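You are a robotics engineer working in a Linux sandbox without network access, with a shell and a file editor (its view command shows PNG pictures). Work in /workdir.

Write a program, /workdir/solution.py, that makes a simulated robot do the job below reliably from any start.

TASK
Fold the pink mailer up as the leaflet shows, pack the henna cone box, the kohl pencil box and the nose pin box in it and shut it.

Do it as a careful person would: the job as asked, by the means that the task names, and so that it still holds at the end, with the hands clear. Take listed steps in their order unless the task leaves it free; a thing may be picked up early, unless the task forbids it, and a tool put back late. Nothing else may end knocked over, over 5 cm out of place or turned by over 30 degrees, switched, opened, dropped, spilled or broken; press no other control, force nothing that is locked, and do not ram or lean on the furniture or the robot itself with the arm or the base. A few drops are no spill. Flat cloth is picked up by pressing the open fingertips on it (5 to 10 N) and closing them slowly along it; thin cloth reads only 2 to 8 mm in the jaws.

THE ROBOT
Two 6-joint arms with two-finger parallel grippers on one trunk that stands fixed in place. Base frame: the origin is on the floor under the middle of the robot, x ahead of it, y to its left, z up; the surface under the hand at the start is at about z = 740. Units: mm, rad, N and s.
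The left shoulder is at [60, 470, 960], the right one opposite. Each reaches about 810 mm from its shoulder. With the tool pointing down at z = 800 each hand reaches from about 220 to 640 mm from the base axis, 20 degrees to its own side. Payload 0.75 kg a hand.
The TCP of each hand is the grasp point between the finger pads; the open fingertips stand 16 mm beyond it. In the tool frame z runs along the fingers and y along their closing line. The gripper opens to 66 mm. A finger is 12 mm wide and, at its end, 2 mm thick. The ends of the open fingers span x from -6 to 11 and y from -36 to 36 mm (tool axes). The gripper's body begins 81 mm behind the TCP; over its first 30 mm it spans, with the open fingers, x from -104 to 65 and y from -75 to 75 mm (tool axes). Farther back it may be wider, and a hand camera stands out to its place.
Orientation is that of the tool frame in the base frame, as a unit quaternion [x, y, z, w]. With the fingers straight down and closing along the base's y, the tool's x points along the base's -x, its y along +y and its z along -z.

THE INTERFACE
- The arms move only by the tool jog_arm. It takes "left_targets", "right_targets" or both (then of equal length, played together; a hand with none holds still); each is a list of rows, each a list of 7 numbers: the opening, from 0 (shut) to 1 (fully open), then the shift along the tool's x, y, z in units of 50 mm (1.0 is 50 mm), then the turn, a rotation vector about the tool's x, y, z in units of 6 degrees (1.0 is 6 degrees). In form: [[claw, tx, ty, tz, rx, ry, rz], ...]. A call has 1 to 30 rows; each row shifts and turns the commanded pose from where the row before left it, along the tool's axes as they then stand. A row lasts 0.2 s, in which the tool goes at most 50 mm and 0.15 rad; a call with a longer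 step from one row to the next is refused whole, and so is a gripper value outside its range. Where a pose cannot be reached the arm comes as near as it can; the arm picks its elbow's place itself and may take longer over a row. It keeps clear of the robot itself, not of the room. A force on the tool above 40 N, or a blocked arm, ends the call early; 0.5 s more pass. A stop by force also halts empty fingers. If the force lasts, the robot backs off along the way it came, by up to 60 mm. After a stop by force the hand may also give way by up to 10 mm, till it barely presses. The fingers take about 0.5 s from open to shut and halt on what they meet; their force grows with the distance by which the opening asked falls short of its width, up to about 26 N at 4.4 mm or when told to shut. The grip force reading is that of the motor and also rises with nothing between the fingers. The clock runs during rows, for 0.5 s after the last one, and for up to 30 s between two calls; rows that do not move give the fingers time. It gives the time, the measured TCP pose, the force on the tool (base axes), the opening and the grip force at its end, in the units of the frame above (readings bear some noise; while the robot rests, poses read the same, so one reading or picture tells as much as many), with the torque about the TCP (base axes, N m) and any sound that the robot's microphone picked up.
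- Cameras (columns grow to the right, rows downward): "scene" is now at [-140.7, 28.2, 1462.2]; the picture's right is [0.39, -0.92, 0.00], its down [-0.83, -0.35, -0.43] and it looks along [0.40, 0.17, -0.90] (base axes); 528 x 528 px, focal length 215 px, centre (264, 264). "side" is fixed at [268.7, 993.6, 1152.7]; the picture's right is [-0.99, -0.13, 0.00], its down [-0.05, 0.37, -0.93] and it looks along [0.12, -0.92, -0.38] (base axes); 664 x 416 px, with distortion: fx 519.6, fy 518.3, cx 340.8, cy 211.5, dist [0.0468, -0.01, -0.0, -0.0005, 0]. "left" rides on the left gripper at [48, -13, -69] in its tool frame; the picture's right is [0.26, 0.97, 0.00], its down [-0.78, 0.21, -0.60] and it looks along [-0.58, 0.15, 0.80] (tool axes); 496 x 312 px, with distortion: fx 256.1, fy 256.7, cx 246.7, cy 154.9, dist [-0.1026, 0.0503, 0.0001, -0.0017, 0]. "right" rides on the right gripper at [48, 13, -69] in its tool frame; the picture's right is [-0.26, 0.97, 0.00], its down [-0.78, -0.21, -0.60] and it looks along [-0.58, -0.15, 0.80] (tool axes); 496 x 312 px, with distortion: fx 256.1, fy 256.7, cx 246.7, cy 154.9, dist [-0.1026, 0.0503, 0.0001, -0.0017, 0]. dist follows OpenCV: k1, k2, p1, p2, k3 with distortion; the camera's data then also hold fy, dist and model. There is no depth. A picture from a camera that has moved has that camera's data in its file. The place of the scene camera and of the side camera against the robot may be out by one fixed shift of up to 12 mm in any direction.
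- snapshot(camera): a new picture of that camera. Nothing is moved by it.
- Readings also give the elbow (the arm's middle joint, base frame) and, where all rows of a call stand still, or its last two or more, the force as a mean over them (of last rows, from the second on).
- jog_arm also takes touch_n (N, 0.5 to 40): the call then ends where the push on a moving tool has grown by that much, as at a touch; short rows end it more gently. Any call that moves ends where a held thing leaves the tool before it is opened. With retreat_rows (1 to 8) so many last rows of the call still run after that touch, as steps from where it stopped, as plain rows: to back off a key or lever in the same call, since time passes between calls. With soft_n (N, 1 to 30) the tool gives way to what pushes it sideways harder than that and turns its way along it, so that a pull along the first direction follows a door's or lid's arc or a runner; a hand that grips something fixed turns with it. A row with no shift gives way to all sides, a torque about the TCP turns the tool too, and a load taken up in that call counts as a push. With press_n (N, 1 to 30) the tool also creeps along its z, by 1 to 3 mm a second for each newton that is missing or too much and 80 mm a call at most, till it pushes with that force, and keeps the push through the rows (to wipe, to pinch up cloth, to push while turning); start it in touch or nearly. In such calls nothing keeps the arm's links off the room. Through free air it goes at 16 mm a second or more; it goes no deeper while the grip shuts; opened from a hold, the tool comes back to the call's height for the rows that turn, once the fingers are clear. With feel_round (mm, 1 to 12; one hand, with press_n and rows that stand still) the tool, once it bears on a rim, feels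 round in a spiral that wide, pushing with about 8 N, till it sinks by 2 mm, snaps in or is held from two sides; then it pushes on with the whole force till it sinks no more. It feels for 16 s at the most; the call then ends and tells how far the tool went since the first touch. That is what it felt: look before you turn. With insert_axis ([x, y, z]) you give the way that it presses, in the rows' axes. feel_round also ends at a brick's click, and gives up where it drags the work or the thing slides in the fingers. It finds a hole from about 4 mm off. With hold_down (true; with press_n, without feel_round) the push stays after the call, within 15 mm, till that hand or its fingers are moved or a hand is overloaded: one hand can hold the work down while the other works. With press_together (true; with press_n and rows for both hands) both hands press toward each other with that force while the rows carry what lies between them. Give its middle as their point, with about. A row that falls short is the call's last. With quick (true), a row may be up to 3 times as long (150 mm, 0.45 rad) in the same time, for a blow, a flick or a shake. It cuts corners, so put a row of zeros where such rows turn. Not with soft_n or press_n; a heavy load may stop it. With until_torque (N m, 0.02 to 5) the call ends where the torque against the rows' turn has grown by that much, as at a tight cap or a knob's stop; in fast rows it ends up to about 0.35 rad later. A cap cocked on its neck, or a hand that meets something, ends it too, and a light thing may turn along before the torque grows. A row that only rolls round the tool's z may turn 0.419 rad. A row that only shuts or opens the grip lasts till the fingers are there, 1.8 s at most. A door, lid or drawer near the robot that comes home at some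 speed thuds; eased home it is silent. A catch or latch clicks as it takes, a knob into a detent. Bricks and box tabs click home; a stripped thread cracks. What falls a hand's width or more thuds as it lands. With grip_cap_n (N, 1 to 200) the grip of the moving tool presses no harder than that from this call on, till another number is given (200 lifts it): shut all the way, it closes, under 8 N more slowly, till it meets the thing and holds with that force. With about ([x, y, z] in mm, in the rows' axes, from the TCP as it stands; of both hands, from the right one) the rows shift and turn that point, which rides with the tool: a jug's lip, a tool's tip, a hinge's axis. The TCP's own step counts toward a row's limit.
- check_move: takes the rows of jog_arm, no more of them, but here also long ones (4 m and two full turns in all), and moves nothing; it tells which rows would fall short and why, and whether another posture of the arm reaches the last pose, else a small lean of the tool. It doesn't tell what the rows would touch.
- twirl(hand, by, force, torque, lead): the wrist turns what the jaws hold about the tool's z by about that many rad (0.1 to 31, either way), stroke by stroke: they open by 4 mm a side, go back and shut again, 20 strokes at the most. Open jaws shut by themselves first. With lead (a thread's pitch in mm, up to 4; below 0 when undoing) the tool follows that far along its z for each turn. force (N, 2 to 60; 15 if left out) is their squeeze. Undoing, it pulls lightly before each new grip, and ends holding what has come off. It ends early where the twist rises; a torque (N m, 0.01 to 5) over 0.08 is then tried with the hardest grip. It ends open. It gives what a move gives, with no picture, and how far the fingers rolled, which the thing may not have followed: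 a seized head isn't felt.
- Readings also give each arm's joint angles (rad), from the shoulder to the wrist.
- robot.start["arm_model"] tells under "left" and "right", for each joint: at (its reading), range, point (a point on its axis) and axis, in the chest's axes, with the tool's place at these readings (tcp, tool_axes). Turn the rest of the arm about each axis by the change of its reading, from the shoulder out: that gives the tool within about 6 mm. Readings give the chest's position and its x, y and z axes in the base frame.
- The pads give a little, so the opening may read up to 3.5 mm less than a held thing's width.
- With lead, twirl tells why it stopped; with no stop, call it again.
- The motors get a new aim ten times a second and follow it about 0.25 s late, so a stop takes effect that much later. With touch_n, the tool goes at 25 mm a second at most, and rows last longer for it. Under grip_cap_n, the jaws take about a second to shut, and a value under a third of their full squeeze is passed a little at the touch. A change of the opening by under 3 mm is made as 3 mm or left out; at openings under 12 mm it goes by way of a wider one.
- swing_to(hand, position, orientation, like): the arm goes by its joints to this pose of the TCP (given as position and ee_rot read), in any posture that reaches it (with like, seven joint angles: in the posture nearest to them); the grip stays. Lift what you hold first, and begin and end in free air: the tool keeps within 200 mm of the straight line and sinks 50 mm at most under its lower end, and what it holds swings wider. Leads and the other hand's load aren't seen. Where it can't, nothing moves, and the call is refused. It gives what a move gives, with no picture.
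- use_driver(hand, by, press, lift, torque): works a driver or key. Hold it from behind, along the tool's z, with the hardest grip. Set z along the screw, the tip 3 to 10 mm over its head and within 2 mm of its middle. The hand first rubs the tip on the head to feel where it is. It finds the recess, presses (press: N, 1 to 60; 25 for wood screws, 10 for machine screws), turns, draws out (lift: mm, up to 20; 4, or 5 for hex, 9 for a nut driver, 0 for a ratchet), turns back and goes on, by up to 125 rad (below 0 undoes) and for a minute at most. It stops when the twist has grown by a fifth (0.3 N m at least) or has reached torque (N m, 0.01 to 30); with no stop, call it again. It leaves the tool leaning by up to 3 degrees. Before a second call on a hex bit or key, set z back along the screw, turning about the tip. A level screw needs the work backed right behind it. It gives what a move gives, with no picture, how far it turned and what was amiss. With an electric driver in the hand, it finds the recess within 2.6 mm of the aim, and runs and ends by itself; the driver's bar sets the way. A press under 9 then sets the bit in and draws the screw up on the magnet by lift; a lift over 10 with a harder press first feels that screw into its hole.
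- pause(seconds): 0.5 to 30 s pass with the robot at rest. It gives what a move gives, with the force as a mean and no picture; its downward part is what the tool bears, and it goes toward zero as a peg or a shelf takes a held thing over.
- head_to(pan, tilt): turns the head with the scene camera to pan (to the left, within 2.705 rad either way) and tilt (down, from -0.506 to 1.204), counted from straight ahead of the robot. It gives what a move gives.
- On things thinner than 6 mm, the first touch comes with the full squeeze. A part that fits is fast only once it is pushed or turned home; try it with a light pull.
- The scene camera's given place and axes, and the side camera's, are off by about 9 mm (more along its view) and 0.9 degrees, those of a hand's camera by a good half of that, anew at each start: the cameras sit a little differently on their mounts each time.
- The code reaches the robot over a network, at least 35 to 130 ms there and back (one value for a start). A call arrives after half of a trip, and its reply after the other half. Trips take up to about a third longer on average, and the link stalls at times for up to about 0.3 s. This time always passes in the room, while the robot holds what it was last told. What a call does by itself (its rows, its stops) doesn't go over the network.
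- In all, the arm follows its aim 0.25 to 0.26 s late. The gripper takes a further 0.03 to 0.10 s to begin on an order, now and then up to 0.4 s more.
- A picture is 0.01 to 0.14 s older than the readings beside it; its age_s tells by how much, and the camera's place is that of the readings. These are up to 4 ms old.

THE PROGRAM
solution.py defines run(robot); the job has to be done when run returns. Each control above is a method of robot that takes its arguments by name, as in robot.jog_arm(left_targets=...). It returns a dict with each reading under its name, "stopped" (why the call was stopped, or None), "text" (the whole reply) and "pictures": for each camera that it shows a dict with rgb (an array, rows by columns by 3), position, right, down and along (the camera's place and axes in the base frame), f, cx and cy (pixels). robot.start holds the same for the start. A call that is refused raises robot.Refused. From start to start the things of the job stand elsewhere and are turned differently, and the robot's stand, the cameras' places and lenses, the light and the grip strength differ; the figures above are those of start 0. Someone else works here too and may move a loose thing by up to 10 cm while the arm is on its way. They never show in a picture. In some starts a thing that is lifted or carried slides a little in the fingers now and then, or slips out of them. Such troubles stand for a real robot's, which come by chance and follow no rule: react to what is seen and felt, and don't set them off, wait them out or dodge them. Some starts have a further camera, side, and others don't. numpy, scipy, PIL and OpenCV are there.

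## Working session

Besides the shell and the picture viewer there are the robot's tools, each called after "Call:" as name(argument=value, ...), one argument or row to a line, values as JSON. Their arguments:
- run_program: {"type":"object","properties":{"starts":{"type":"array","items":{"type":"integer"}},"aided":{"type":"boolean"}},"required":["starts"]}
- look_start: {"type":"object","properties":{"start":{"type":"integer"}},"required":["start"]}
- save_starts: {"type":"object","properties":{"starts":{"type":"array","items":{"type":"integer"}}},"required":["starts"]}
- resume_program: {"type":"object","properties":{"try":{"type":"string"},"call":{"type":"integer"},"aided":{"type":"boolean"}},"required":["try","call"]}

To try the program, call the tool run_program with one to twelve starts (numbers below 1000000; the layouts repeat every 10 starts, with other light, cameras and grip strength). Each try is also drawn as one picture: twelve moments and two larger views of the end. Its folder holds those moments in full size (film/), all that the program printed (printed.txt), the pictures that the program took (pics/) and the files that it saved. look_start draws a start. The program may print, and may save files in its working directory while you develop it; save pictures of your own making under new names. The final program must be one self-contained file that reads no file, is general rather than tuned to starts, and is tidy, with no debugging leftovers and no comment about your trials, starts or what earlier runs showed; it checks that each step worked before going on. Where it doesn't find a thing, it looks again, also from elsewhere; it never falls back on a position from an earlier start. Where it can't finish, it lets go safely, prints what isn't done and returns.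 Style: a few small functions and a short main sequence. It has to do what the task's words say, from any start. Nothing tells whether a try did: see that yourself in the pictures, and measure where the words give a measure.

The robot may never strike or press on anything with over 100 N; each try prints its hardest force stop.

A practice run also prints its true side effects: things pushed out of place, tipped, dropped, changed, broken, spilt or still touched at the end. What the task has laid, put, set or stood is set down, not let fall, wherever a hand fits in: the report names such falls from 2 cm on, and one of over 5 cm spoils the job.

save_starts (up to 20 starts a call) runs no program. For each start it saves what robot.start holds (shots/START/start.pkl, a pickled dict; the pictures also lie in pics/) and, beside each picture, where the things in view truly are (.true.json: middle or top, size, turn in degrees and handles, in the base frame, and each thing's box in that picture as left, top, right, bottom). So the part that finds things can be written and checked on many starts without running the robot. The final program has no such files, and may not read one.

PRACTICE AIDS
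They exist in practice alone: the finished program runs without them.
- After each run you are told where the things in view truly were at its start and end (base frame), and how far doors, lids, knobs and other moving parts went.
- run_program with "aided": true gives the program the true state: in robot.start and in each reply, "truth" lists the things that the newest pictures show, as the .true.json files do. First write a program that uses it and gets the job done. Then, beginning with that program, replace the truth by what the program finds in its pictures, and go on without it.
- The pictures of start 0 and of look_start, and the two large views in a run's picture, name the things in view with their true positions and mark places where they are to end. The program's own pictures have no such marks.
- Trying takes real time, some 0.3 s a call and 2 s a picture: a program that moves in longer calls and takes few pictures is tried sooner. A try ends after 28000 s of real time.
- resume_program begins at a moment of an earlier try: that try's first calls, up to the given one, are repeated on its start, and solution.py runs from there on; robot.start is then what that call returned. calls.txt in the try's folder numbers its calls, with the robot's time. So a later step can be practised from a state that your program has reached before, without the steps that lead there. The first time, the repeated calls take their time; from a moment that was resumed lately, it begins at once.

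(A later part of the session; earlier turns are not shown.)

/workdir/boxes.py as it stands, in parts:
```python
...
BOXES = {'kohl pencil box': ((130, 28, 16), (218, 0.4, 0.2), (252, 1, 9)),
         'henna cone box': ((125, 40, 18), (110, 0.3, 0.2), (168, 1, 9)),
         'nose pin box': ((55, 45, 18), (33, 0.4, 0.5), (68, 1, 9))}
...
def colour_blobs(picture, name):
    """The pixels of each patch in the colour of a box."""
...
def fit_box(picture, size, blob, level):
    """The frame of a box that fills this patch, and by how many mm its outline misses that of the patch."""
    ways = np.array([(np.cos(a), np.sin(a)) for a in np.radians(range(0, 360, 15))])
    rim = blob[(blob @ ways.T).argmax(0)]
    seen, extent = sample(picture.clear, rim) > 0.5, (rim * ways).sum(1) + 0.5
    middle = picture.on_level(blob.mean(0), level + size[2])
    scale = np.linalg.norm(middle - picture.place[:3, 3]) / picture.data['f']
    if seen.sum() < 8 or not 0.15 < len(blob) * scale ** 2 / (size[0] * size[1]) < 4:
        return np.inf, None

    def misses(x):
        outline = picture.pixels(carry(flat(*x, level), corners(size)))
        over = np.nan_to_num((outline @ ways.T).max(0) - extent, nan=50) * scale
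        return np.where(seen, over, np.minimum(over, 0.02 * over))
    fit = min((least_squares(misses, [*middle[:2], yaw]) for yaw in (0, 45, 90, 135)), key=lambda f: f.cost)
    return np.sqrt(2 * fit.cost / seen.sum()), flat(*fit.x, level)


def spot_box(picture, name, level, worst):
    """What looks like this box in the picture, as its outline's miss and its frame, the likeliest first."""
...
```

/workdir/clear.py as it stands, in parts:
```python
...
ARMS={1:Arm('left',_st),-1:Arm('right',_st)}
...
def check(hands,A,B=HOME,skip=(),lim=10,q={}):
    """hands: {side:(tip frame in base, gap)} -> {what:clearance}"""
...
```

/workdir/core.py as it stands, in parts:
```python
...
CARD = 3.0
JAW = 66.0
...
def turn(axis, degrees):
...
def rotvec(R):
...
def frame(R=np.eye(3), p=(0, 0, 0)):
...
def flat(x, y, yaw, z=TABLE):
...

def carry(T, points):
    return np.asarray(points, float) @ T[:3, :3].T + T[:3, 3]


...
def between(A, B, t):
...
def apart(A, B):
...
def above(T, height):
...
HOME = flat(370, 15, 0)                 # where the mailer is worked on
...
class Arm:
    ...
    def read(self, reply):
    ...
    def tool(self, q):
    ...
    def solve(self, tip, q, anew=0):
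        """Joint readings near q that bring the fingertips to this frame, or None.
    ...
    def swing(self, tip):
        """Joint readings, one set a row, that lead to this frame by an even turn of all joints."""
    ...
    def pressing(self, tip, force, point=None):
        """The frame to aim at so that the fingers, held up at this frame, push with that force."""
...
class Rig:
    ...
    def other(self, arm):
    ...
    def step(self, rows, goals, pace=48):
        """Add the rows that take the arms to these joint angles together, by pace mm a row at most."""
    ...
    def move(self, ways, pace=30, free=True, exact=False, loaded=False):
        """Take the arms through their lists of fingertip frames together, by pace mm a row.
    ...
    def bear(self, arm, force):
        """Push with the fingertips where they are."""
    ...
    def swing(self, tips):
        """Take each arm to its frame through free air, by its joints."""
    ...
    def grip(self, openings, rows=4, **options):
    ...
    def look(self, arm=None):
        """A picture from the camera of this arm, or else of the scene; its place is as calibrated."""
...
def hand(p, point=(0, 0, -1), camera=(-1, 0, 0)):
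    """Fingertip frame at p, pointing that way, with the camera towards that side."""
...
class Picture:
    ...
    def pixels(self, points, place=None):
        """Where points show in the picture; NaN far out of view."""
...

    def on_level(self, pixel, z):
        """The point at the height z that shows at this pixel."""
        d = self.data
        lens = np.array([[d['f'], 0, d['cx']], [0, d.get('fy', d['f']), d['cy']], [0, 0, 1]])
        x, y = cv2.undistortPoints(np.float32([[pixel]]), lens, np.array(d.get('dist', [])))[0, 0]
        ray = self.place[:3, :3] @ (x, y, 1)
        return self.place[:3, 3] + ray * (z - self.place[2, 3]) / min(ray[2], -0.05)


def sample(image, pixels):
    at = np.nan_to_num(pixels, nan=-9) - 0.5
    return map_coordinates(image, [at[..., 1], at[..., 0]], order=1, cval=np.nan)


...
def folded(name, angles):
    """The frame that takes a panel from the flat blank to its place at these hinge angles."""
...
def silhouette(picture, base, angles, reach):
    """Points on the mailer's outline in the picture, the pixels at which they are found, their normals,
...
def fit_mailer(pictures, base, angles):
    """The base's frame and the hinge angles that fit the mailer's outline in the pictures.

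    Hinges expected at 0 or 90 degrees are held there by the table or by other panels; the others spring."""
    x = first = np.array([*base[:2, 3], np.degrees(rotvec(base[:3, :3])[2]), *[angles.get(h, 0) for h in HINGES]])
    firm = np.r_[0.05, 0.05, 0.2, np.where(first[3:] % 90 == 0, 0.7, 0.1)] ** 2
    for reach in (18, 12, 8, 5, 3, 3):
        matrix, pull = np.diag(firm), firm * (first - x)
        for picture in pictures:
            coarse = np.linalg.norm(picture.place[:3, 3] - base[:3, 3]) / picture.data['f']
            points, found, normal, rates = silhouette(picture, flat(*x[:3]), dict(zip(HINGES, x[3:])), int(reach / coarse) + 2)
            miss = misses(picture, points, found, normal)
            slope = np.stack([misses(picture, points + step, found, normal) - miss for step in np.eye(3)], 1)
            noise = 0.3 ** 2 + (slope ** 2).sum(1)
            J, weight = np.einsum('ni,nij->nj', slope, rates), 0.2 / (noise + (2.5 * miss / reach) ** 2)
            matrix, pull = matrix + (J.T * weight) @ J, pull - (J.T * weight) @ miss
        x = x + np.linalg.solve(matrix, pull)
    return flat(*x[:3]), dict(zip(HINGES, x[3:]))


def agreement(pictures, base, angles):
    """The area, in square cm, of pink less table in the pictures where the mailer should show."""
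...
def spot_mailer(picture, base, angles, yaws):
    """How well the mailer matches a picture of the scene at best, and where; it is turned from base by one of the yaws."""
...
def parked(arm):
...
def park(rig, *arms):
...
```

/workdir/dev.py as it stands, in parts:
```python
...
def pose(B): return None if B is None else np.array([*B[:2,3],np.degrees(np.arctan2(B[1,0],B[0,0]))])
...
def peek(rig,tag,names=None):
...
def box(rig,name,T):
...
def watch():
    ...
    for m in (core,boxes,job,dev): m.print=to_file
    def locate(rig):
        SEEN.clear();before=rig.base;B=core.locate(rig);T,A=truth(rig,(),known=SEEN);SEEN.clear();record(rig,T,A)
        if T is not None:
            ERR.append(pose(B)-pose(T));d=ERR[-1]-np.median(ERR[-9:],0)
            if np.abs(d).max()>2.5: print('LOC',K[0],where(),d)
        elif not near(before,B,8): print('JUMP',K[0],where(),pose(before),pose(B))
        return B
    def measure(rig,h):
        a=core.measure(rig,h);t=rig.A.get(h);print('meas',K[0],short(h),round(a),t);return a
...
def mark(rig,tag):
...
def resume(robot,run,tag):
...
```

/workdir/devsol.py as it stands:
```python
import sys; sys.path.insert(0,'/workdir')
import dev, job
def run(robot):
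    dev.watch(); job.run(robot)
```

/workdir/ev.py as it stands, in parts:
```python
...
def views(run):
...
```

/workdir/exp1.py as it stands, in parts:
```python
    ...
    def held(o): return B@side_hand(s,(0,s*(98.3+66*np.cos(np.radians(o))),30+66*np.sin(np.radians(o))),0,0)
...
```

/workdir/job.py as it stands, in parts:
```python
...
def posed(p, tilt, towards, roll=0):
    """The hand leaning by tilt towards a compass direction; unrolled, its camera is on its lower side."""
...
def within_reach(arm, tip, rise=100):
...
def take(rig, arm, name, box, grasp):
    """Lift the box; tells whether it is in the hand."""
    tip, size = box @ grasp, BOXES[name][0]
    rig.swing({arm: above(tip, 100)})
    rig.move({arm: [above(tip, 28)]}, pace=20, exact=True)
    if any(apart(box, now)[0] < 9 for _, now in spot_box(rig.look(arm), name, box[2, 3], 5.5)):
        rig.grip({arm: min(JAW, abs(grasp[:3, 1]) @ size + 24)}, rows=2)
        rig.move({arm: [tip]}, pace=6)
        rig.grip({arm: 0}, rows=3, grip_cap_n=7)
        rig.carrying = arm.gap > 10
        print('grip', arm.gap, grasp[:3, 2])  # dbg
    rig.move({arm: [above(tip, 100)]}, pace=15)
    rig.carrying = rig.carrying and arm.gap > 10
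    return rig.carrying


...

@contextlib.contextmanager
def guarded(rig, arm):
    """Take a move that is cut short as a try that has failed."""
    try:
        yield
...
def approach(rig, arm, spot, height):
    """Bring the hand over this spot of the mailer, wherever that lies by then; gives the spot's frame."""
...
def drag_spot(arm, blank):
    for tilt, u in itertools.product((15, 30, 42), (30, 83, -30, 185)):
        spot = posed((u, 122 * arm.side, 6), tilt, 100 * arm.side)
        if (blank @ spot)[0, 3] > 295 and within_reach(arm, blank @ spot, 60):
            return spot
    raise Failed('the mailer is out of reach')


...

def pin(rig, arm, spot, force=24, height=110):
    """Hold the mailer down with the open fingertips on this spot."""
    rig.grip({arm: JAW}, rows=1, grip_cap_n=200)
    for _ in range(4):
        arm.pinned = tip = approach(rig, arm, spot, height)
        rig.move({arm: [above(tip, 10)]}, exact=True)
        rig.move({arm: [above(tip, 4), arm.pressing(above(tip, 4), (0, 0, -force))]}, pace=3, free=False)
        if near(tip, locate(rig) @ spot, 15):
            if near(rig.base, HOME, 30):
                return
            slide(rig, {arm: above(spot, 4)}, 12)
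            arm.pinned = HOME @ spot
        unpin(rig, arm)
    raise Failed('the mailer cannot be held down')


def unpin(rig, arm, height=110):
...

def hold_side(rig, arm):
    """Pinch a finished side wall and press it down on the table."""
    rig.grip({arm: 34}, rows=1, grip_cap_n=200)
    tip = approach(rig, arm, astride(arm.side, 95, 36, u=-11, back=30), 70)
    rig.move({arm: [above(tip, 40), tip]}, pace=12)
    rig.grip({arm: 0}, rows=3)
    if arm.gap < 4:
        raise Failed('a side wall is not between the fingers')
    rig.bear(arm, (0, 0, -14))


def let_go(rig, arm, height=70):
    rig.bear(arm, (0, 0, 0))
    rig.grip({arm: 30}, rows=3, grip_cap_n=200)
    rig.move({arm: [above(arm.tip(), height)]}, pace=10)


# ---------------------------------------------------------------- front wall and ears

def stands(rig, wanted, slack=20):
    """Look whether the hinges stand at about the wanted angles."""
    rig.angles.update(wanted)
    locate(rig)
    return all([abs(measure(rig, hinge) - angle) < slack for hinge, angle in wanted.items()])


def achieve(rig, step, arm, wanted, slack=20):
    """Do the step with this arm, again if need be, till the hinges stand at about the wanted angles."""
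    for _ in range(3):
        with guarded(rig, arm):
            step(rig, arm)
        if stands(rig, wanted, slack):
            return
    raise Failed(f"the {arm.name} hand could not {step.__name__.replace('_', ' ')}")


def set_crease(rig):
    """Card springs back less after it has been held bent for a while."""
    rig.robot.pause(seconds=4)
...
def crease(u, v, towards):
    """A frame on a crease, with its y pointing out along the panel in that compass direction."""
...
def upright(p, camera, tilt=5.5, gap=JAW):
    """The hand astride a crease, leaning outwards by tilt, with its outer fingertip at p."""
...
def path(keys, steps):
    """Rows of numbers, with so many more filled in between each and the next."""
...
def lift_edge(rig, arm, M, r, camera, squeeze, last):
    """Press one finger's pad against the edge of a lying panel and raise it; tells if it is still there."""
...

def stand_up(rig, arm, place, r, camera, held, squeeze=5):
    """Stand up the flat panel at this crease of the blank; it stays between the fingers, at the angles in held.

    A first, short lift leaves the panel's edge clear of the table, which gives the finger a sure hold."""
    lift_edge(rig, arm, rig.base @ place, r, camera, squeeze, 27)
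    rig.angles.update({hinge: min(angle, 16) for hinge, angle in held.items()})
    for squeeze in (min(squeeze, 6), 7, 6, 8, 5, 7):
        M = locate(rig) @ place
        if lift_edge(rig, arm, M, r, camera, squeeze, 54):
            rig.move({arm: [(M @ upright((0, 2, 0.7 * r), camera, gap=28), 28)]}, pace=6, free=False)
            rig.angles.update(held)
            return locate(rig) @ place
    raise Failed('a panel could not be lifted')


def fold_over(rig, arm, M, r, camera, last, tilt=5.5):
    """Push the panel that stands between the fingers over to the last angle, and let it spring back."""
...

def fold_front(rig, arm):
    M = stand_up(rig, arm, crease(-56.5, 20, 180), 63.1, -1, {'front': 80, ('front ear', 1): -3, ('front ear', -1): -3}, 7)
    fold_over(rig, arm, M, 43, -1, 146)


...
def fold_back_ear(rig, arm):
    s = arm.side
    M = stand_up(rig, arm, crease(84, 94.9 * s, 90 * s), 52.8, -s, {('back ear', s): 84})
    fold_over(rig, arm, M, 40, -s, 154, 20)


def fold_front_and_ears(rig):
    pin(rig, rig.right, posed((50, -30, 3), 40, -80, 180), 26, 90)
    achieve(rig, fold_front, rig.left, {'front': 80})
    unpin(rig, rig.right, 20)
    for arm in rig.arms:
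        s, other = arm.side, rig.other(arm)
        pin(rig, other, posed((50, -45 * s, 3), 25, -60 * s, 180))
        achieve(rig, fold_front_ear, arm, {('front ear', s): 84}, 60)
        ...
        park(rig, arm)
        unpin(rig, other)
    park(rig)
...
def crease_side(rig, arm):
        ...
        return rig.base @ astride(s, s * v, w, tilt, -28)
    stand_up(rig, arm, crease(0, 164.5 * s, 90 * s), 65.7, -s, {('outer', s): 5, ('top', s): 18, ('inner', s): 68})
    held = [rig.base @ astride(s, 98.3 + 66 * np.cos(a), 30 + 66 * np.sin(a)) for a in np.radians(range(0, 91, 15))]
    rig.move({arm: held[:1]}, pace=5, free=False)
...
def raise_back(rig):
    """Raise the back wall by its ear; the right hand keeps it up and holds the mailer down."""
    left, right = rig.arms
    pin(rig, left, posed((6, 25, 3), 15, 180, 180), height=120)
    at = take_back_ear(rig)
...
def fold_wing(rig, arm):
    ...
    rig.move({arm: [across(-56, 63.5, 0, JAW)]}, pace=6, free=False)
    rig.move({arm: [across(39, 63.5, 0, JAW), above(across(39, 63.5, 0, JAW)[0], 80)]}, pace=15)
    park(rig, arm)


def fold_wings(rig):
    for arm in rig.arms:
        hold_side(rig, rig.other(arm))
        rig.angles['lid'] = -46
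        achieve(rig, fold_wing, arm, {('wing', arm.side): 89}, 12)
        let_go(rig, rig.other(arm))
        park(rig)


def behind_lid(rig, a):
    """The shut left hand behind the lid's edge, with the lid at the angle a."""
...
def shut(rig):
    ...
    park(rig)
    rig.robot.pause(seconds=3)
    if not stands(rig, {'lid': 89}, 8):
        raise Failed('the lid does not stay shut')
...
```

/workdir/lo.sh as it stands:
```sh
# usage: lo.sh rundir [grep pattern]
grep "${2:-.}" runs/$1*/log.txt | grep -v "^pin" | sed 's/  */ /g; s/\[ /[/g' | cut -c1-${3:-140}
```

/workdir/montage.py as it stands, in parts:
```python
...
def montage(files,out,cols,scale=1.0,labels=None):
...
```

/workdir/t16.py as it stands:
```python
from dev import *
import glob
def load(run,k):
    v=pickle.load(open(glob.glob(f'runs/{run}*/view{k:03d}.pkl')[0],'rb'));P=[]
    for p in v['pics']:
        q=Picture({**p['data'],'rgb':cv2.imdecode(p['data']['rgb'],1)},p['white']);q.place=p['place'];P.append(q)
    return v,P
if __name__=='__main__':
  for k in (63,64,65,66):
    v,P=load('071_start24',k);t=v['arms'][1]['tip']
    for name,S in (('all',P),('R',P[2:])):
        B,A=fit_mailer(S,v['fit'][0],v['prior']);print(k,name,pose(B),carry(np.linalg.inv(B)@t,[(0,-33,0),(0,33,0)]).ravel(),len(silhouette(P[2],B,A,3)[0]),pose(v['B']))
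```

```bash
cd /workdir && cat > t17.py <<'E'
from t16 import *
from montage import montage
ims=[]
for k in (63,64):
    v,P=load('071_start24',k);p=P[2];B,A=v['fit']
    im=p.data['rgb'][:,:,::-1].copy();im=cv2.resize(im,None,fx=1.4,fy=1.4)
    for n in (('outer',-1),):
        for a in p.pixels(carry(B@folded(n,A),RIMS[n][0]-(0,0,1.5))):
            if not np.isnan(a[0]): cv2.circle(im,tuple(np.int32(a*1.4)),1,(0,255,0),-1)
    pts,found,n,_=silhouette(p,B,A,12)
    for a,f in zip(p.pixels(pts),found): cv2.line(im,tuple(np.int32(a*1.4)),tuple(np.int32(f*1.4)),(255,0,0),2)
    ims.append(im)
montage(ims,'v/a.png',2,1)
E
python t17.py
```

```text
(no output)
```

View /workdir/v/a.png

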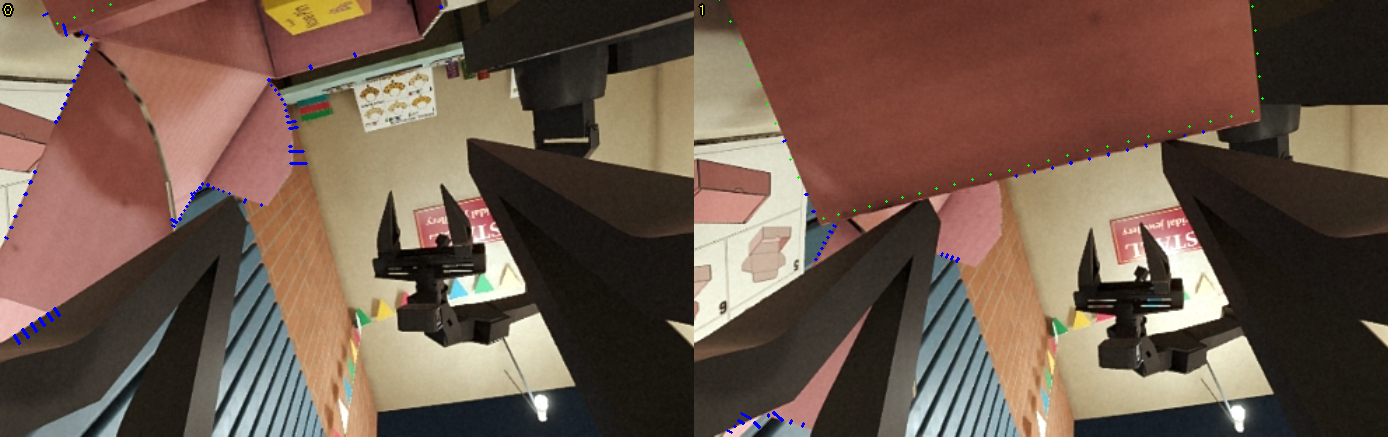

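```bash
cd /workdir && sh lo.sh 071_start24 "^\[2[3-8]\]" 150; grep -n "def shut" -A14 job_070.py | head -20; grep -n "def hold_top" -A10 job_070.py; grep -n "71" job_065.py | head; tail -30 runs/065*/printed.txt | cut -c1-130; tail -12 runs/059*/printed.txt | cut -c1-130
```

```text
[23] == pack [369.7 15.3 -1.4] F [4 -2 0] [3 3 1] gap 66 66
[24] over [369.2 12.8 -1.3] Rt=95 flap=114 Ri=85 lid=-43 F [-2 5 6] [0 6 27] gap 7 66
[25] over [321.7 -15.1 29.5] lid=3 front=90 flap=65 F [2 0 3] [-2 -2 23] gap 0 66
[26] == lid [321.8 -15.1 29.6] lid=-11 F [-1 1 -3] [-3 1 22] gap 0 66
[27] flap1 [321.8 -15.1 29.6] flap=155 lid=-32 F [5 -6 1] [-4 1 23] gap 52 66
[28] flap3 [321.8 -15.1 29.6] lid=-34 flap=152 F [4 -7 1] [-2 1 24] gap 46 66
409:    return posed((0, 94 * s, 69), 71, 90 * s)
461:    rig.move({L: [B @ behind_lid(a) for a in range(-30, 71, 10)]}, pace=10, free=False)
482:TUCK_KEYS = [(48, 60), (52, 80), (53, 96), (54, 110), (62, 111), (71, 108)]
[1] flap52_80 [362.8  23.   -3. ] flap=68 lid=56 F [ 4 -6 -1] [ 2  0 23] gap 53 66
[2] flap53_96 [362.8  23.   -3. ] flap=89 lid=59 F [ 0 -4  0] [ 3 -1 22] gap 48 66
[3] flap54_110 [362.9  22.9  -3. ] flap=105 lid=62 F [-1 -3  1] [ 3 -2 23] gap 42 66
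[4] flap62_111 [363.3  22.9  -3.2] flap=106 lid=71 F [-3  1  3] [ 3  0 23] gap 42 66
[5] flap71_108 [363.4  22.9  -3.2] flap=103 lid=77 F [-4  2  3] [ 1 -1 23] gap 42 66
[6] lid72 [363.3  23.1  -3.2] flap=99 lid=76 front=88 back=89 F [-2  3  0] [ 1  0 23] gap 63 66
[7] lid80 [363.3  23.   -3.2] flap=98 lid=78 front=89 back=89 F [0 0 4] [ 2  0 23] gap 63 66
[8] lid86 [363.4  23.   -3.2] flap=95 front=89 lid=84 back=91 F [1 1 4] [ 2 -1 23] gap 63 66
[9] lid90 [363.3  23.   -3.2] flap=91 front=89 lid=88 back=91 F [1 2 3] [ 2 -1 24] gap 63 66
[10] lid92 [363.3  23.   -3.2] front=89 flap=89 lid=91 back=91 F [0 1 4] [ 1  0 23] gap 63 66
[11] borne [363.3  22.9  -3.2] Rw=90 front=89 flap=88 lid=91 back=91 Lw=91 F [ 0 -1  9] [ 1  0 23] gap 63 66

[12] == tuck_flap [363.3  23.   -3.2] Rt=78 Rw=90 Ro=90 Ri=101 lid=91 flap=88 front=89 back=91 Lt=75 Lw=91 Li=104 Lo=90 F [ 0  0 -
[13] == done [363.3  23.2  -3.2] Lt=75 Lo=90 Li=104 Lw=91 Rt=78 Ro=90 Ri=101 Rw=90 F [ 3 -2  1] [ 1  0 -2] gap 63 66
[17] flap54_112 [361.6  21.4  -2.1] flap=8 lid=72 F [-1  0  2] [ 1  0 15] gap 0 66
[18] flap64_111 [361.6  21.3  -2.1] flap=8 lid=78 F [0 0 2] [ 1  0 13] gap 0 66
[19] flap72_107 [361.6  21.3  -2.1] flap=8 lid=88 F [ 2 -1  2] [ 3  0 14] gap 0 66
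[20] == tuck_flap [361.6  21.4  -2.1] Rt=79 Rw=90 flap=8 Ro=90 Ri=101 lid=55 front=91 back=91 Lw=91 Lt=75 Li=104 Lo=90 F [ 0  0 -3
[21] lid70 [361.5  21.3  -2.1] Rw=90 flap=8 lid=66 front=91 back=91 Lw=91 F [1 0 2] [ 1  0 14] gap 0 66
[22] lid80 [361.6  21.3  -2.1] Rw=90 flap=8 lid=78 front=91 back=91 Lw=91 F [2 0 2] [ 1  0 15] gap 0 66
[23] lid88 [361.6  21.3  -2.1] Rw=90 lid=86 flap=8 front=91 back=91 Lw=91 F [ 1 -2  3] [ 1 -1 14] gap 0 66
[24] lid92 [361.6  21.3  -2.1] Rw=90 lid=88 flap=7 front=91 back=91 Lw=91 F [-1  1  7] [ 1  1 14] gap 0 66
[25] borne [361.6  21.3  -2.1] Rw=90 lid=88 flap=4 front=91 back=91 Lw=91 F [-2  1 17] [ 2 -1 16] gap 0 66

[26] == press_lid [361.6  21.5  -2.1] Rw=90 Ro=90 flap=4 Ri=101 lid=54 front=91 Lw=91 back=91 Lt=75 Li=104 Lo=90 Rt=79 F [ 0 -1 -2
[27] == done [361.   21.8  -2.3] Lw=91 Lt=75 Lo=90 Li=104 Rw=90 Rt=79 flap=4 Ro=90 F [ 3 -3  1] [ 0  0 -3] gap 0 66
```

```bash
cd /workdir && cp job.py job_071.py && cp core.py core_071.py && python - <<'E'
s=open('job.py').read()
def rep(a,b):
    global s
    assert s.count(a)==1,a
    s=s.replace(a,b)
rep('''def stand_up(rig, arm, place, r, camera, held, squeeze=5):
    """Stand up the flat panel at this crease of the blank; it stays between the fingers, at the angles in held.

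    A first, short lift leaves the panel's edge clear of the table, which gives the finger a sure hold."""
    lift_edge(rig, arm, rig.base @ place, r, camera, squeeze, 27)
    rig.angles.update({hinge: min(angle, 16) for hinge, angle in held.items()})
''','''def kink(rig, arm, place, r, camera, squeeze):
    """Bend a flat panel a little, so that its edge stays clear of the table and gives the finger a sure hold."""
    lift_edge(rig, arm, rig.base @ place, r, camera, squeeze, 27)
    set_crease(rig)
    rig.grip({arm: JAW}, rows=2, grip_cap_n=200)
    rig.move({arm: [rig.base @ place @ upright((0, r + 3, 75), camera)]})


def stand_up(rig, arm, place, r, camera, held, squeeze=5):
    """Stand up the flat panel at this crease of the blank; it stays between the fingers, at the angles in held."""
    kink(rig, arm, place, r, camera, squeeze)
    rig.angles.update({hinge: min(angle, 6) for hinge, angle in held.items()})
''')
rep('''def fold_front(rig, arm):''','''def loosen_front(rig):
    """The front wall is too stiff to be lifted by its lying edge: kink an ear first, then the wall by that ear."""
    pin(rig, rig.right, posed((-5, 60, 3), 38, -80, 180), 26, 90)
    kink(rig, rig.left, crease(-78, 94.9, 90), 52.8, -1, 3.5)
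    kink(rig, rig.left, crease(-56.5, 111, 180), 60.2, -1, 6)
    unpin(rig, rig.right, 40)


def fold_front(rig, arm):''')
rep('''def fold_front_and_ears(rig):
''','''def fold_front_and_ears(rig):
    loosen_front(rig)
''')
open('job.py','w').write(s)
E
cat > solution.py <<'E'
import sys; sys.path.insert(0,'/workdir')
import dev, job
from dev import *
from job import *
def run(robot):
    dev.watch(); rig=resume(robot,'072','pin')
    unpin(rig,rig.right,90)
    loosen_front(rig)
    pin(rig, rig.right, posed((50, -30, 3), 40, -80, 180), 26, 90);rig.peek('pinned')
    achieve(rig, fold_front, rig.left, {'front': 80});rig.peek('end')
E
```

```text
(no output)
```

Call:
resume_program(
  try="072_start23",
  call=176,
  aided=true,
)

```text
start 23: the program ran to its end; ended at 432 s after 102 calls; force stops 0; side effects: eid box is still touched; eid box back is still touched; picture: runs/079_start23/film.png
truly, at the start (base frame, mm): pink mailer middle [340.0, -124.0, 741.0], turned -73.0 degrees; henna cone box middle [592.0, 347.0, 749.0], turned 103.0 degrees; pink mailer inside top [344.0, -123.0, 743.0], turned -73.0 degrees; kohl pencil box middle [602.0, -350.0, 748.0], turned -88.0 degrees; nose pin box middle [503.0, -296.0, 749.0], turned 0.0 degrees; pink mailer right inner wall middle [400.0, -314.0, 741.0], turned to 0.0 degrees (shut 90.0, open 0.0); scrap tray middle [423.0, -470.0, 751.0], turned -90.0 degrees; pink mailer right wall top middle [389.0, -281.0, 741.0], turned to 0.0 degrees (shut 90.0, open 0.0); pierced copper dome middle [543.0, -500.0, 769.0], turned 90.0 degrees; pink mailer right outer wall middle [379.0, -248.0, 741.0], turned to -0.0 degrees (shut 90.0, open 0.0); pink mailer right back ear middle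 [459.0, -212.0, 741.0], turned to 0.0 degrees (shut 90.0, open 0.0); pink mailer left back ear middle [386.0, 16.0, 741.0], turned to 0.0 degrees (shut 90.0, open 0.0); pink mailer left outer wall middle [301.0, 0.0, 741.0], turned to -0.0 degrees (shut 90.0, open 0.0); pink mailer left wall top middle [290.0, 33.0, 741.0], turned to 0.0 degrees (shut 90.0, open 0.0); pink mailer left inner wall middle [280.0, 66.0, 741.0], turned to 0.0 degrees (shut 90.0, open 0.0); pink mailer left lid wing middle [473.0, 34.0, 741.0], turned to 0.0 degrees (shut 90.0, open 0.0)
truly, at the end (base frame, mm): pink mailer middle [364.0, 8.0, 741.0], turned -90.0 degrees; henna cone box middle [592.0, 347.0, 749.0], turned 103.0 degrees; pink mailer inside top [368.0, 8.0, 743.0], turned -90.0 degrees; kohl pencil box middle [602.0, -350.0, 748.0], turned -88.0 degrees; nose pin box middle [329.0, -414.0, 749.0], turned -4.0 degrees; pink mailer back wall middle [452.0, 8.0, 741.0], turned to -0.0 degrees (shut 90.0, open 0.0); pink mailer right back ear middle [450.0, -112.0, 742.0], turned to 0.8 degrees (shut 90.0, open 0.0); pink mailer front wall middle [303.0, 8.0, 772.0], turned to 81.1 degrees (shut 90.0, open 0.0); pink mailer right outer wall middle [363.0, -122.0, 741.0], turned to 0.0 degrees (shut 90.0, open 0.0); pink mailer lid middle [538.0, 8.0, 741.0], turned to 0.0 degrees (shut 90.0, open 0.0); pink mailer right wall top middle [363.0, -157.0, 742.0], turned to 0.1 degrees (shut 90.0, open 0.0); pink mailer left front ear middle [300.0, 128.0, 771.0], turned to -8.1 degrees (shut 90.0, open 0.0); pink mailer right front ear middle [298.0, -111.0, 771.0], turned to -9.5 degrees (shut 90.0, open 0.0); pink mailer right lid wing middle [538.0, -103.0, 742.0], turned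 to 0.8 degrees (shut 90.0, open 0.0); pink mailer right inner wall middle [363.0, -191.0, 742.0], turned to -0.0 degrees (shut 90.0, open 0.0); pink mailer left back ear middle [451.0, 128.0, 742.0], turned to 0.1 degrees (shut 90.0, open 0.0)
truly, parts that move: pink mailer right inner wall turns from 90 (shut) to 0 (open) degrees: 0 at the start, 0 to 0 on the way, -0 at the end; pink mailer right wall top turns from 90 (shut) to 0 (open) degrees: 0 at the start, 0 to 0.1 on the way, 0.1 at the end; pink mailer right outer wall turns from 90 (shut) to 0 (open) degrees: -0 at the start, -0 to 0.2 on the way, 0 at the end; pink mailer right back ear turns from 90 (shut) to 0 (open) degrees: 0 at the start, 0 to 0.8 on the way, 0.8 at the end; pink mailer left back ear turns from 90 (shut) to 0 (open) degrees: 0 at the start, 0 to 0.1 on the way, 0.1 at the end; pink mailer left outer wall turns from 90 (shut) to 0 (open) degrees: -0 at the start, -0 to -0 on the way, -0 at the end; pink mailer left wall top turns from 90 (shut) to 0 (open) degrees: 0 at the start, 0 to 0.2 on the way, 0.2 at the end; pink mailer left inner wall turns from 90 (shut) to 0 (open) degrees: 0 at the start, 0 to 0 on the way, -0 at the end
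```

```bash
cd /workdir && sh lo.sh 079
```

```text
lift 1 48 34 34 35 34.6
[1] over [362.3 10.5 0.4] Lfe=26 F [-3 10 -1] [2 -2 27] gap 35 66
lift 1 41 36 36 36 36.3
[2] over [362.5 10.4 0.2] Lfe=23 front=22 F [-10 1 -5] [4 2 24] gap 36 66
[3] pinned [361.2 9.1 0.4] Lfe=10 front=7 F [0 1 -4] [6 3 23] gap 66 66
lift 1 42 34 26 17 15.2
[4] over [363.8 8. 0. ] front=39 F [-9 3 -1] [4 2 22] gap 15 66
lift 1 45 30 22 15 10 6 4 4.3
[5] over [363.7 8.1 -0.1] front=145 Lfe=-24 Rfe=-24 F [-14 9 10] [4 1 23] gap 30 66
meas 7 front 81 81.1
[6] end [363.6 8.1 -0.1] front=81 Lfe=-8 Rfe=-10 F [0 0 -3] [0 -1 28] gap 28 66
```

```bash
cd /workdir && python - <<'E'
s=open('job.py').read()
def rep(a,b):
    global s
    assert s.count(a)==1,a
    s=s.replace(a,b)
rep('''def stand_up(rig, arm, place, r, camera, held, squeeze=5):
    """Stand up the flat panel at this crease of the blank; it stays between the fingers, at the angles in held."""
    kink(rig, arm, place, r, camera, squeeze)
    rig.angles.update({hinge: min(angle, 6) for hinge, angle in held.items()})
    for squeeze in (min(squeeze, 6), 7, 6, 8, 5, 7):
''','''def stand_up(rig, arm, place, r, camera, held):
    """Stand up the kinked panel at this crease of the blank; it stays between the fingers, at the angles in held."""
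    rig.angles.update({hinge: min(angle, 8) for hinge, angle in held.items()})
    for squeeze in (5.5, 7, 6, 8, 5, 7):
''')
rep("def kink(rig, arm, place, r, camera, squeeze):","def kink(rig, arm, place, r, camera, squeeze=5):")
rep("('front ear', -1): -3}, 7)","('front ear', -1): -3})")
rep('''    M = stand_up(rig, arm, crease(84, 94.9 * s, 90 * s), 52.8, -s, {('back ear', s): 84})
    fold_over(rig, arm, M, 40, -s, 154, 20)
''','''    edge = crease(84, 94.9 * s, 90 * s), 52.8, -s
    kink(rig, arm, *edge)
    fold_over(rig, arm, stand_up(rig, arm, *edge, {('back ear', s): 84}), 40, -s, 154, 20)
''')
rep('''    stand_up(rig, arm, crease(0, 164.5 * s, 90 * s), 65.7, -s, {('outer', s): 5, ('top', s): 18, ('inner', s): 68})
''','''    edge = crease(0, 164.5 * s, 90 * s), 65.7, -s
    kink(rig, arm, *edge)
    stand_up(rig, arm, *edge, {('outer', s): 5, ('top', s): 18, ('inner', s): 68})
''')
rep('''        if (blank @ spot)[0, 3] > 295 and within_reach(arm, blank @ spot, 60):
''','''        way = [above(between(blank, HOME, t) @ spot, -25) for t in (0, 0.3, 0.6, 1)]
        if way[0][0, 3] > 295 and all(within_reach(arm, tip, 85) for tip in way):
''')
rep('''    if any(apart(box, now)[0] < 9 for _, now in spot_box(rig.look(arm), name, box[2, 3], 5.5)):
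''','''    if lies_at(rig.look(arm), name, box):
''')
rep('''def hold_side(rig, arm):
    """Pinch a finished side wall and press it down on the table."""
''','''@contextlib.contextmanager
def hold_side(rig, arm):
    """Pinch a finished side wall and press it down on the table."""
''')
rep('''    rig.bear(arm, (0, 0, -14))


def let_go(''','''    rig.bear(arm, (0, 0, -14))
    yield
    let_go(rig, arm)
    park(rig, arm)


@contextlib.contextmanager
def hold_top(rig, arm):
    """Press on a side wall's top, just clear of the wing's way. A nudge first sets the wall square to the fingertips."""
    def at(v, w):
        return posed((0, v * arm.side, w), 71, 90 * arm.side)
    rig.grip({arm: JAW}, rows=1, grip_cap_n=200)
    beside = approach(rig, arm, at(115, 52), 60)
    rig.move({arm: [beside]}, pace=15)
    rig.move({arm: [rig.base @ at(96, 52)]}, pace=3, free=False)
    felt = arm.tip() @ np.linalg.inv(at(101.3, 0))
    rig.base = flat(*felt[:2, 3], heading(felt))
    arm.pinned = rig.base @ at(95.5, 69)
    rig.move({arm: [rig.base @ at(108, 52), rig.base @ at(108, 80)]}, pace=6, free=False)
    rig.move({arm: [above(arm.pinned, 10)]}, pace=6, exact=True)
    press_down(rig, arm, 28)
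    print('top', carry(np.linalg.inv(rig.base), arm.tip()[:3, 3]), arm.force)  # dbg
    yield
    print('top', carry(np.linalg.inv(rig.base), arm.tip()[:3, 3]), arm.force)  # dbg
    unpin(rig, arm, 20)
    rig.move({arm: [rig.base @ at(150, 130)]})
    park(rig, arm)


def let_go(''')
rep('''def pin(rig, arm, spot, force=24, height=110):''','''def press_down(rig, arm, force):
    tip = above(arm.pinned, 4)
    rig.move({arm: [tip, arm.pressing(tip, (0, 0, -force))]}, pace=3, free=False)


def pin(rig, arm, spot, force=24, height=110):''')
rep('''        rig.move({arm: [above(tip, 4), arm.pressing(above(tip, 4), (0, 0, -force))]}, pace=3, free=False)
''','''        press_down(rig, arm, force)
''')
rep('''    rig.angles.update(wanted)
    locate(rig)
    return all(''','''    before = dict(rig.angles)
    rig.angles.update(wanted)
    locate(rig, before)
    return all(''')
rep('''def achieve(rig, step, arm, wanted, slack=20):
    """Do the step with this arm, again if need be, till the hinges stand at about the wanted angles."""
    for _ in range(3):
        with guarded(rig, arm):
''','''def achieve(rig, step, arm, wanted, slack=20, hold=None):
    """Do the step with this arm, while the other may hold the mailer, till the hinges stand at the wanted angles."""
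    for _ in range(3):
        with hold(rig, rig.other(arm)) if hold else contextlib.nullcontext(), guarded(rig, arm):
''')
rep('''        hold_side(rig, rig.other(arm))
        rig.angles['lid'] = -46
        achieve(rig, fold_wing, arm, {('wing', arm.side): 89}, 12)
        let_go(rig, rig.other(arm))
        park(rig)
''','''        rig.angles['lid'] = -46
        achieve(rig, fold_wing, arm, {('wing', arm.side): 89}, 12, hold_side)
''')
a=s.index("    left, right = rig.arms\n    pin(rig, right, posed((0, -94, 69)");b=s.index("    rig.robot.pause(seconds=3)\n    if not stands(rig, {'lid': 89}")
s=s[:a]+'''    for step, wanted, slack in ((raise_lid, {'lid': -16}, 20), (crease_flap, {'flap': 66}, 25),
                                (lower_lid, {'lid': 38}, 20), (tuck_flap, {'lid': 89, 'flap': 90}, 8)):
        achieve(rig, step, rig.left, wanted, slack, hold_top)
        rig.mark(step.__name__)  # dbg
'''+s[b:]
open('job.py','w').write(s)

s=open('core.py').read()
rep('''def carry(T, points):''','''def heading(T):
    return np.degrees(np.arctan2(T[1, 0], T[0, 0]))


def carry(T, points):''')
rep("np.degrees(rotvec(base[:3, :3])[2])","heading(base)")
a=s.index("def locate(rig):");b=s.index("def measure(rig")
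s=s[:a]+'''def locate(rig, *other_angles):
    """Look for the mailer, folded as expected or else to the other angles; gives the frame of its base."""
    downward = [arm for arm in rig.arms if (arm.tool(arm.q) @ arm.mount)[2, 2] < -0.35]
    rig.pictures = pictures = [rig.look(arm) for arm in (None, *downward)]
    tries = []
    for angles in (rig.angles, *other_angles):
        for base in (rig.base, spot_mailer(pictures[0], rig.base, angles, range(-36, 37, 4))[1]):
            fit = fit_mailer(pictures, base, angles)
            tries.append((agreement(pictures, *fit) - 8 * bool(tries), fit))
    rig.base, rig.fitted = max(tries, key=lambda fit: fit[0])[1]
    return rig.base


'''+s[b:]
a=s.index("    def on_level(self");b=s.index("def sample(image")
s=s[:a]+'''    def on_level(self, pixels, z):
        """The points at the height z that show at these pixels."""
        d = self.data
        lens = np.array([[d['f'], 0, d['cx']], [0, d.get('fy', d['f']), d['cy']], [0, 0, 1]])
        rays = cv2.undistortPoints(np.float32(pixels)[:, None], lens, np.array(d.get('dist', [])))[:, 0]
        rays = np.c_[rays, np.ones(len(rays))] @ self.place[:3, :3].T
        return self.place[:3, 3] + rays * (z - self.place[2, 3]) / np.minimum(rays[:, 2:], -0.05)


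'''+s[b:]
open('core.py','w').write(s)

s=open('boxes.py').read()
rep("picture.on_level(blob.mean(0), level + size[2])","picture.on_level([blob.mean(0)], level + size[2])[0]")
s+='''

def lies_at(picture, name, box):
    """Whether the colour of this box shows at its place, and does not reach out beyond it."""
    size, shares = BOXES[name][0], []
    for blob in colour_blobs(picture, name):
        points = [carry(np.linalg.inv(box), picture.on_level(blob, box[2, 3] + z)) for z in (0, 6, 12, size[2])]
        inside = np.all(np.abs(points)[..., :2] < np.add(size[:2], 20) / 2, axis=2).any(0)
        shares += list(inside) if inside.any() else []
    print('lies', name, len(shares), np.mean(shares or [0]).round(2))  # dbg
    return len(shares) > 500 and np.mean(shares) > 0.93
'''
open('boxes.py','w').write(s)

s=open('dev.py').read()
rep("def locate(rig):\n        SEEN.clear();before=rig.base;B=core.locate(rig)","def locate(rig,*o):\n        SEEN.clear();before=rig.base;B=core.locate(rig,*o)")
open('dev.py','w').write(s)
E
cat > t17.py <<'E'
from ev import *
import core,types
# compare locate with all cameras / downward ones on the logged views
for run in sys.argv[1:]:
    out=[];E=[]
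    for v in views(run):
        if v['B'] is None: continue
        E.append(pose(v['fit'][0])-pose(v['B']))
        dz=[p.place[2,2] for p in v['P'][1:]]
        if max(dz)>-0.6:
            P=v['P'][:1]+[p for p in v['P'][1:] if p.place[2,2]<-0.6]
            B,A=fit_mailer(P,v['fit'][0],v['prior']);m=np.median(E[-12:],0)
            out.append(f"{v['k']}{v['tag'].split('.')[-1][:7]} {np.round(dz,2).tolist()} {E[-1]-m} {pose(B)-pose(v['B'])-m}")
    print('\n'.join(out))
E
python t17.py 071_start24 | head -20
```

```text
30stands [-0.48, -0.97] [ 0.3 -0.7 -0.2] [ 0.2 -0.9  0. ]
34fold_wa [-0.41, -0.97] [-0.3 -0.7  0.3] [-0.3 -0.9  0.3]
35stands [-0.41, -0.3] [-0.1  0.1 -0. ] [-0.2 -0.4  0.1]
36latch_s [-0.42, -0.2] [-0.2 -0.   0.2] [-0.2 -0.7  0.2]
37stand_u [-0.42, -0.82] [-0.2 -0.2  0.1] [-0.2 -0.5  0.2]
38stand_u [-0.42, -0.81] [ 0.  -0.  -0.1] [-0.  -0.5 -0.1]
39stands [-0.42, -0.77] [-0. -0. -0.] [ 0.  -0.4 -0. ]
40fold_wa [-0.4, -0.42] [ 0.3 -0.1 -0. ] [ 0.2  0.3 -0.6]
41latch_s [-0.19, -0.42] [-0.3  1.  -0.7] [-0.2  3.4 -0.4]
43approac [-0.8, -0.41] [ 0.   0.1 -0.3] [ 0.   0.1 -0.2]
44fold_wi [-0.8, -0.41] [-0.3 -0.  -0.2] [-0.3  0.7 -0.4]
45stands [-0.8, -0.41] [-0.3  0.3 -0.2] [-0.3  0.4 -0.2]
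46approac [-0.4, -0.8] [ 0.4 -2.   0.5] [ 0.3 -2.3  0.4]
47fold_wi [-0.4, -0.8] [ 0.5 -2.   0.4] [ 0.5 -2.2  0.5]
48stands [-0.41, -0.8] [-0.3 -0.5  0.3] [-0.3 -0.6  0.3]
63approac [-0.8, 0.28] [-0.5  0.6  0.2] [-0.5  0.7  0.1]
64pin [-0.8, 0.28] [-0.  -0.6  0.1] [ 0.1 -0.8  0.1]
65stands [0.37, 0.27] [ 0.2 -1.8 -0.1] [ 0.1 -2.   0. ]
66stands [-0.07, 0.27] [-0.   2.  -0.1] [-0.3 -0.7  0.1]
67stands [0.21, 0.26] [ 50.4  19.4 -27.4] [ 59.6  23.  -23.1]
```

```bash
cd /workdir && python - <<'E'
s=open('core.py').read()
s=s.replace("[2, 2] < -0.35]","[2, 2] < -0.1]");open('core.py','w').write(s)
s=open('job.py').read()
a="    return all([abs(measure(rig, hinge) - angle) < slack for hinge, angle in wanted.items()])\n"
assert a in s
s=s.replace(a,'''    found = {hinge: measure(rig, hinge) for hinge in wanted}
    amiss = {hinge: angle for hinge, angle in found.items() if abs(angle - wanted[hinge]) > slack}
    rig.angles.update(amiss)
    return not amiss
''');open('job.py','w').write(s)
E
cat >> clear.py <<'E'
def swings(s,poses,gap,A,other=None,skip=(),lim=10,B=HOME):
    arm=ARMS[s];arm.goal=arm.solve(poses[0],arm.zero,anew=1);st=[]
    for i,T in enumerate(poses[1:]):
        W_=arm.swing(T)
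        st+=[(f'{i}.{k*10//len(W_)}',{s:(arm.tip(q),gap),**({-s:other} if other else {})},A) for k,q in enumerate(W_)];arm.goal=W_[-1]
    worst={}
    for lab,hands,A in st:
        for k,v in check(hands,A,B,skip,lim,{}).items():
            if k[0]=='LR'[s<0] or k=='hands': worst.setdefault(k,[]).append((v,lab))
    print('; '.join(f'{k} {min(v)[0]:.0f}@{min(v)[1]}' for k,v in sorted(worst.items(),key=lambda kv:min(kv[1])[0]) if 'sing' not in k) or 'clear')
BOX={'front':90,'back':90,**{(n,s):90 for n in ('outer','top','inner','front ear','back ear','wing') for s in (1,-1)}}
E
cat > t17.py <<'E'
from clear import *
import types
rig=types.SimpleNamespace(base=HOME)
at=lambda v,w:HOME@posed((0,-v,w),71,-90)
PR,PL=parked(ARMS[-1]),parked(ARMS[1]);held=(at(95.5,71),66)
for lid,flap in ((-52,0),(-17,65),(38,65),(90,90)):
    A={**BOX,'lid':lid,'flap':flap};print('R',lid,end=' ');swings(-1,[PR,at(115,112),at(115,52),at(108,80),at(150,130),PR],66,A)
def around(lid, flap, skew=16, r=8):
    return HOME@folded('flap', {'back': 90, 'lid': lid, 'flap': flap}) @ hand((229.2 + r, -15, CARD / 2), turn((0, 0, 1), skew) @ (-1, 0, 0), (0, 1, 0))
def tk(lid, flap=0):
    angles = {'back': 90, 'lid': lid, 'flap': flap}
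    rear = carry(folded('lid', angles), (196.2, -25, -0.5))
    front = carry(folded('flap', angles), (262.2, -25, 0)) if flap else rear - (61, 0, 12)
    return HOME@hand((rear + front) / 2, np.cross((0, 1, 0), rear - front), (0, 1, 0)) @ frame(turn((0, -1, 0), 22))
S={'raise':(above(behind_lid(rig,-64),60)@frame(p=(0,0,-70)),frame(p=(0,60,40))@behind_lid(rig,-15),0,(-52,0)),
 'crease':(around(-8,0,35)@frame(p=(0,0,-95)),frame(p=(0,130,0))@around(0,68,r=68),50,(-17,0)),
 'lower':(behind_lid(rig,-36)@frame(p=(0,0,-75)),above(behind_lid(rig,10),25),0,(-17,65)),
 'tuck':(above(tk(37,62),55),above(tk(80),70),55,(38,65))}
prev=PL
for n,(a,b,g,(lid,flap)) in S.items():
    A={**BOX,'lid':lid,'flap':flap}
    for lab,P in (('prev',[prev,a]),('prev>park',[prev,PL]),('park',[PL,a])):
        print(n,lab,end=': ');swings(1,P,g,A,held)
    prev=b
E
python t17.py
```

```text
R -52 clear
R -17 clear
R 38 clear
R 90 clear
raise prev: clear
raise prev>park: clear
raise park: clear
crease prev: Ltip+/flap 0@0.2; Lfin+/flap 0@0.3
crease prev>park: clear
crease park: clear
lower prev: clear
lower prev>park: clear
lower park: clear
tuck prev: clear
tuck prev>park: clear
tuck park: clear
```

```bash
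cd /workdir && python - <<'E'
s=open('job.py').read()
def rep(a,b):
    global s
    assert s.count(a)==1,a
    s=s.replace(a,b)
rep("    let_go(rig, arm)\n    park(rig, arm)\n","    let_go(rig, arm)\n    park(rig)\n")
rep("at(150, 130)]})\n    park(rig, arm)\n","at(150, 130)]})\n    park(rig)\n")
rep("80)]}, pace=15)\n    park(rig, arm)\n","80)]}, pace=15)\n")
rep("70)]})\n    park(rig, arm)\n","70)]})\n")
open('job.py','w').write(s)
E
python -c "import job" && cp devsol.py solution.py
```

```text
(no output)
```

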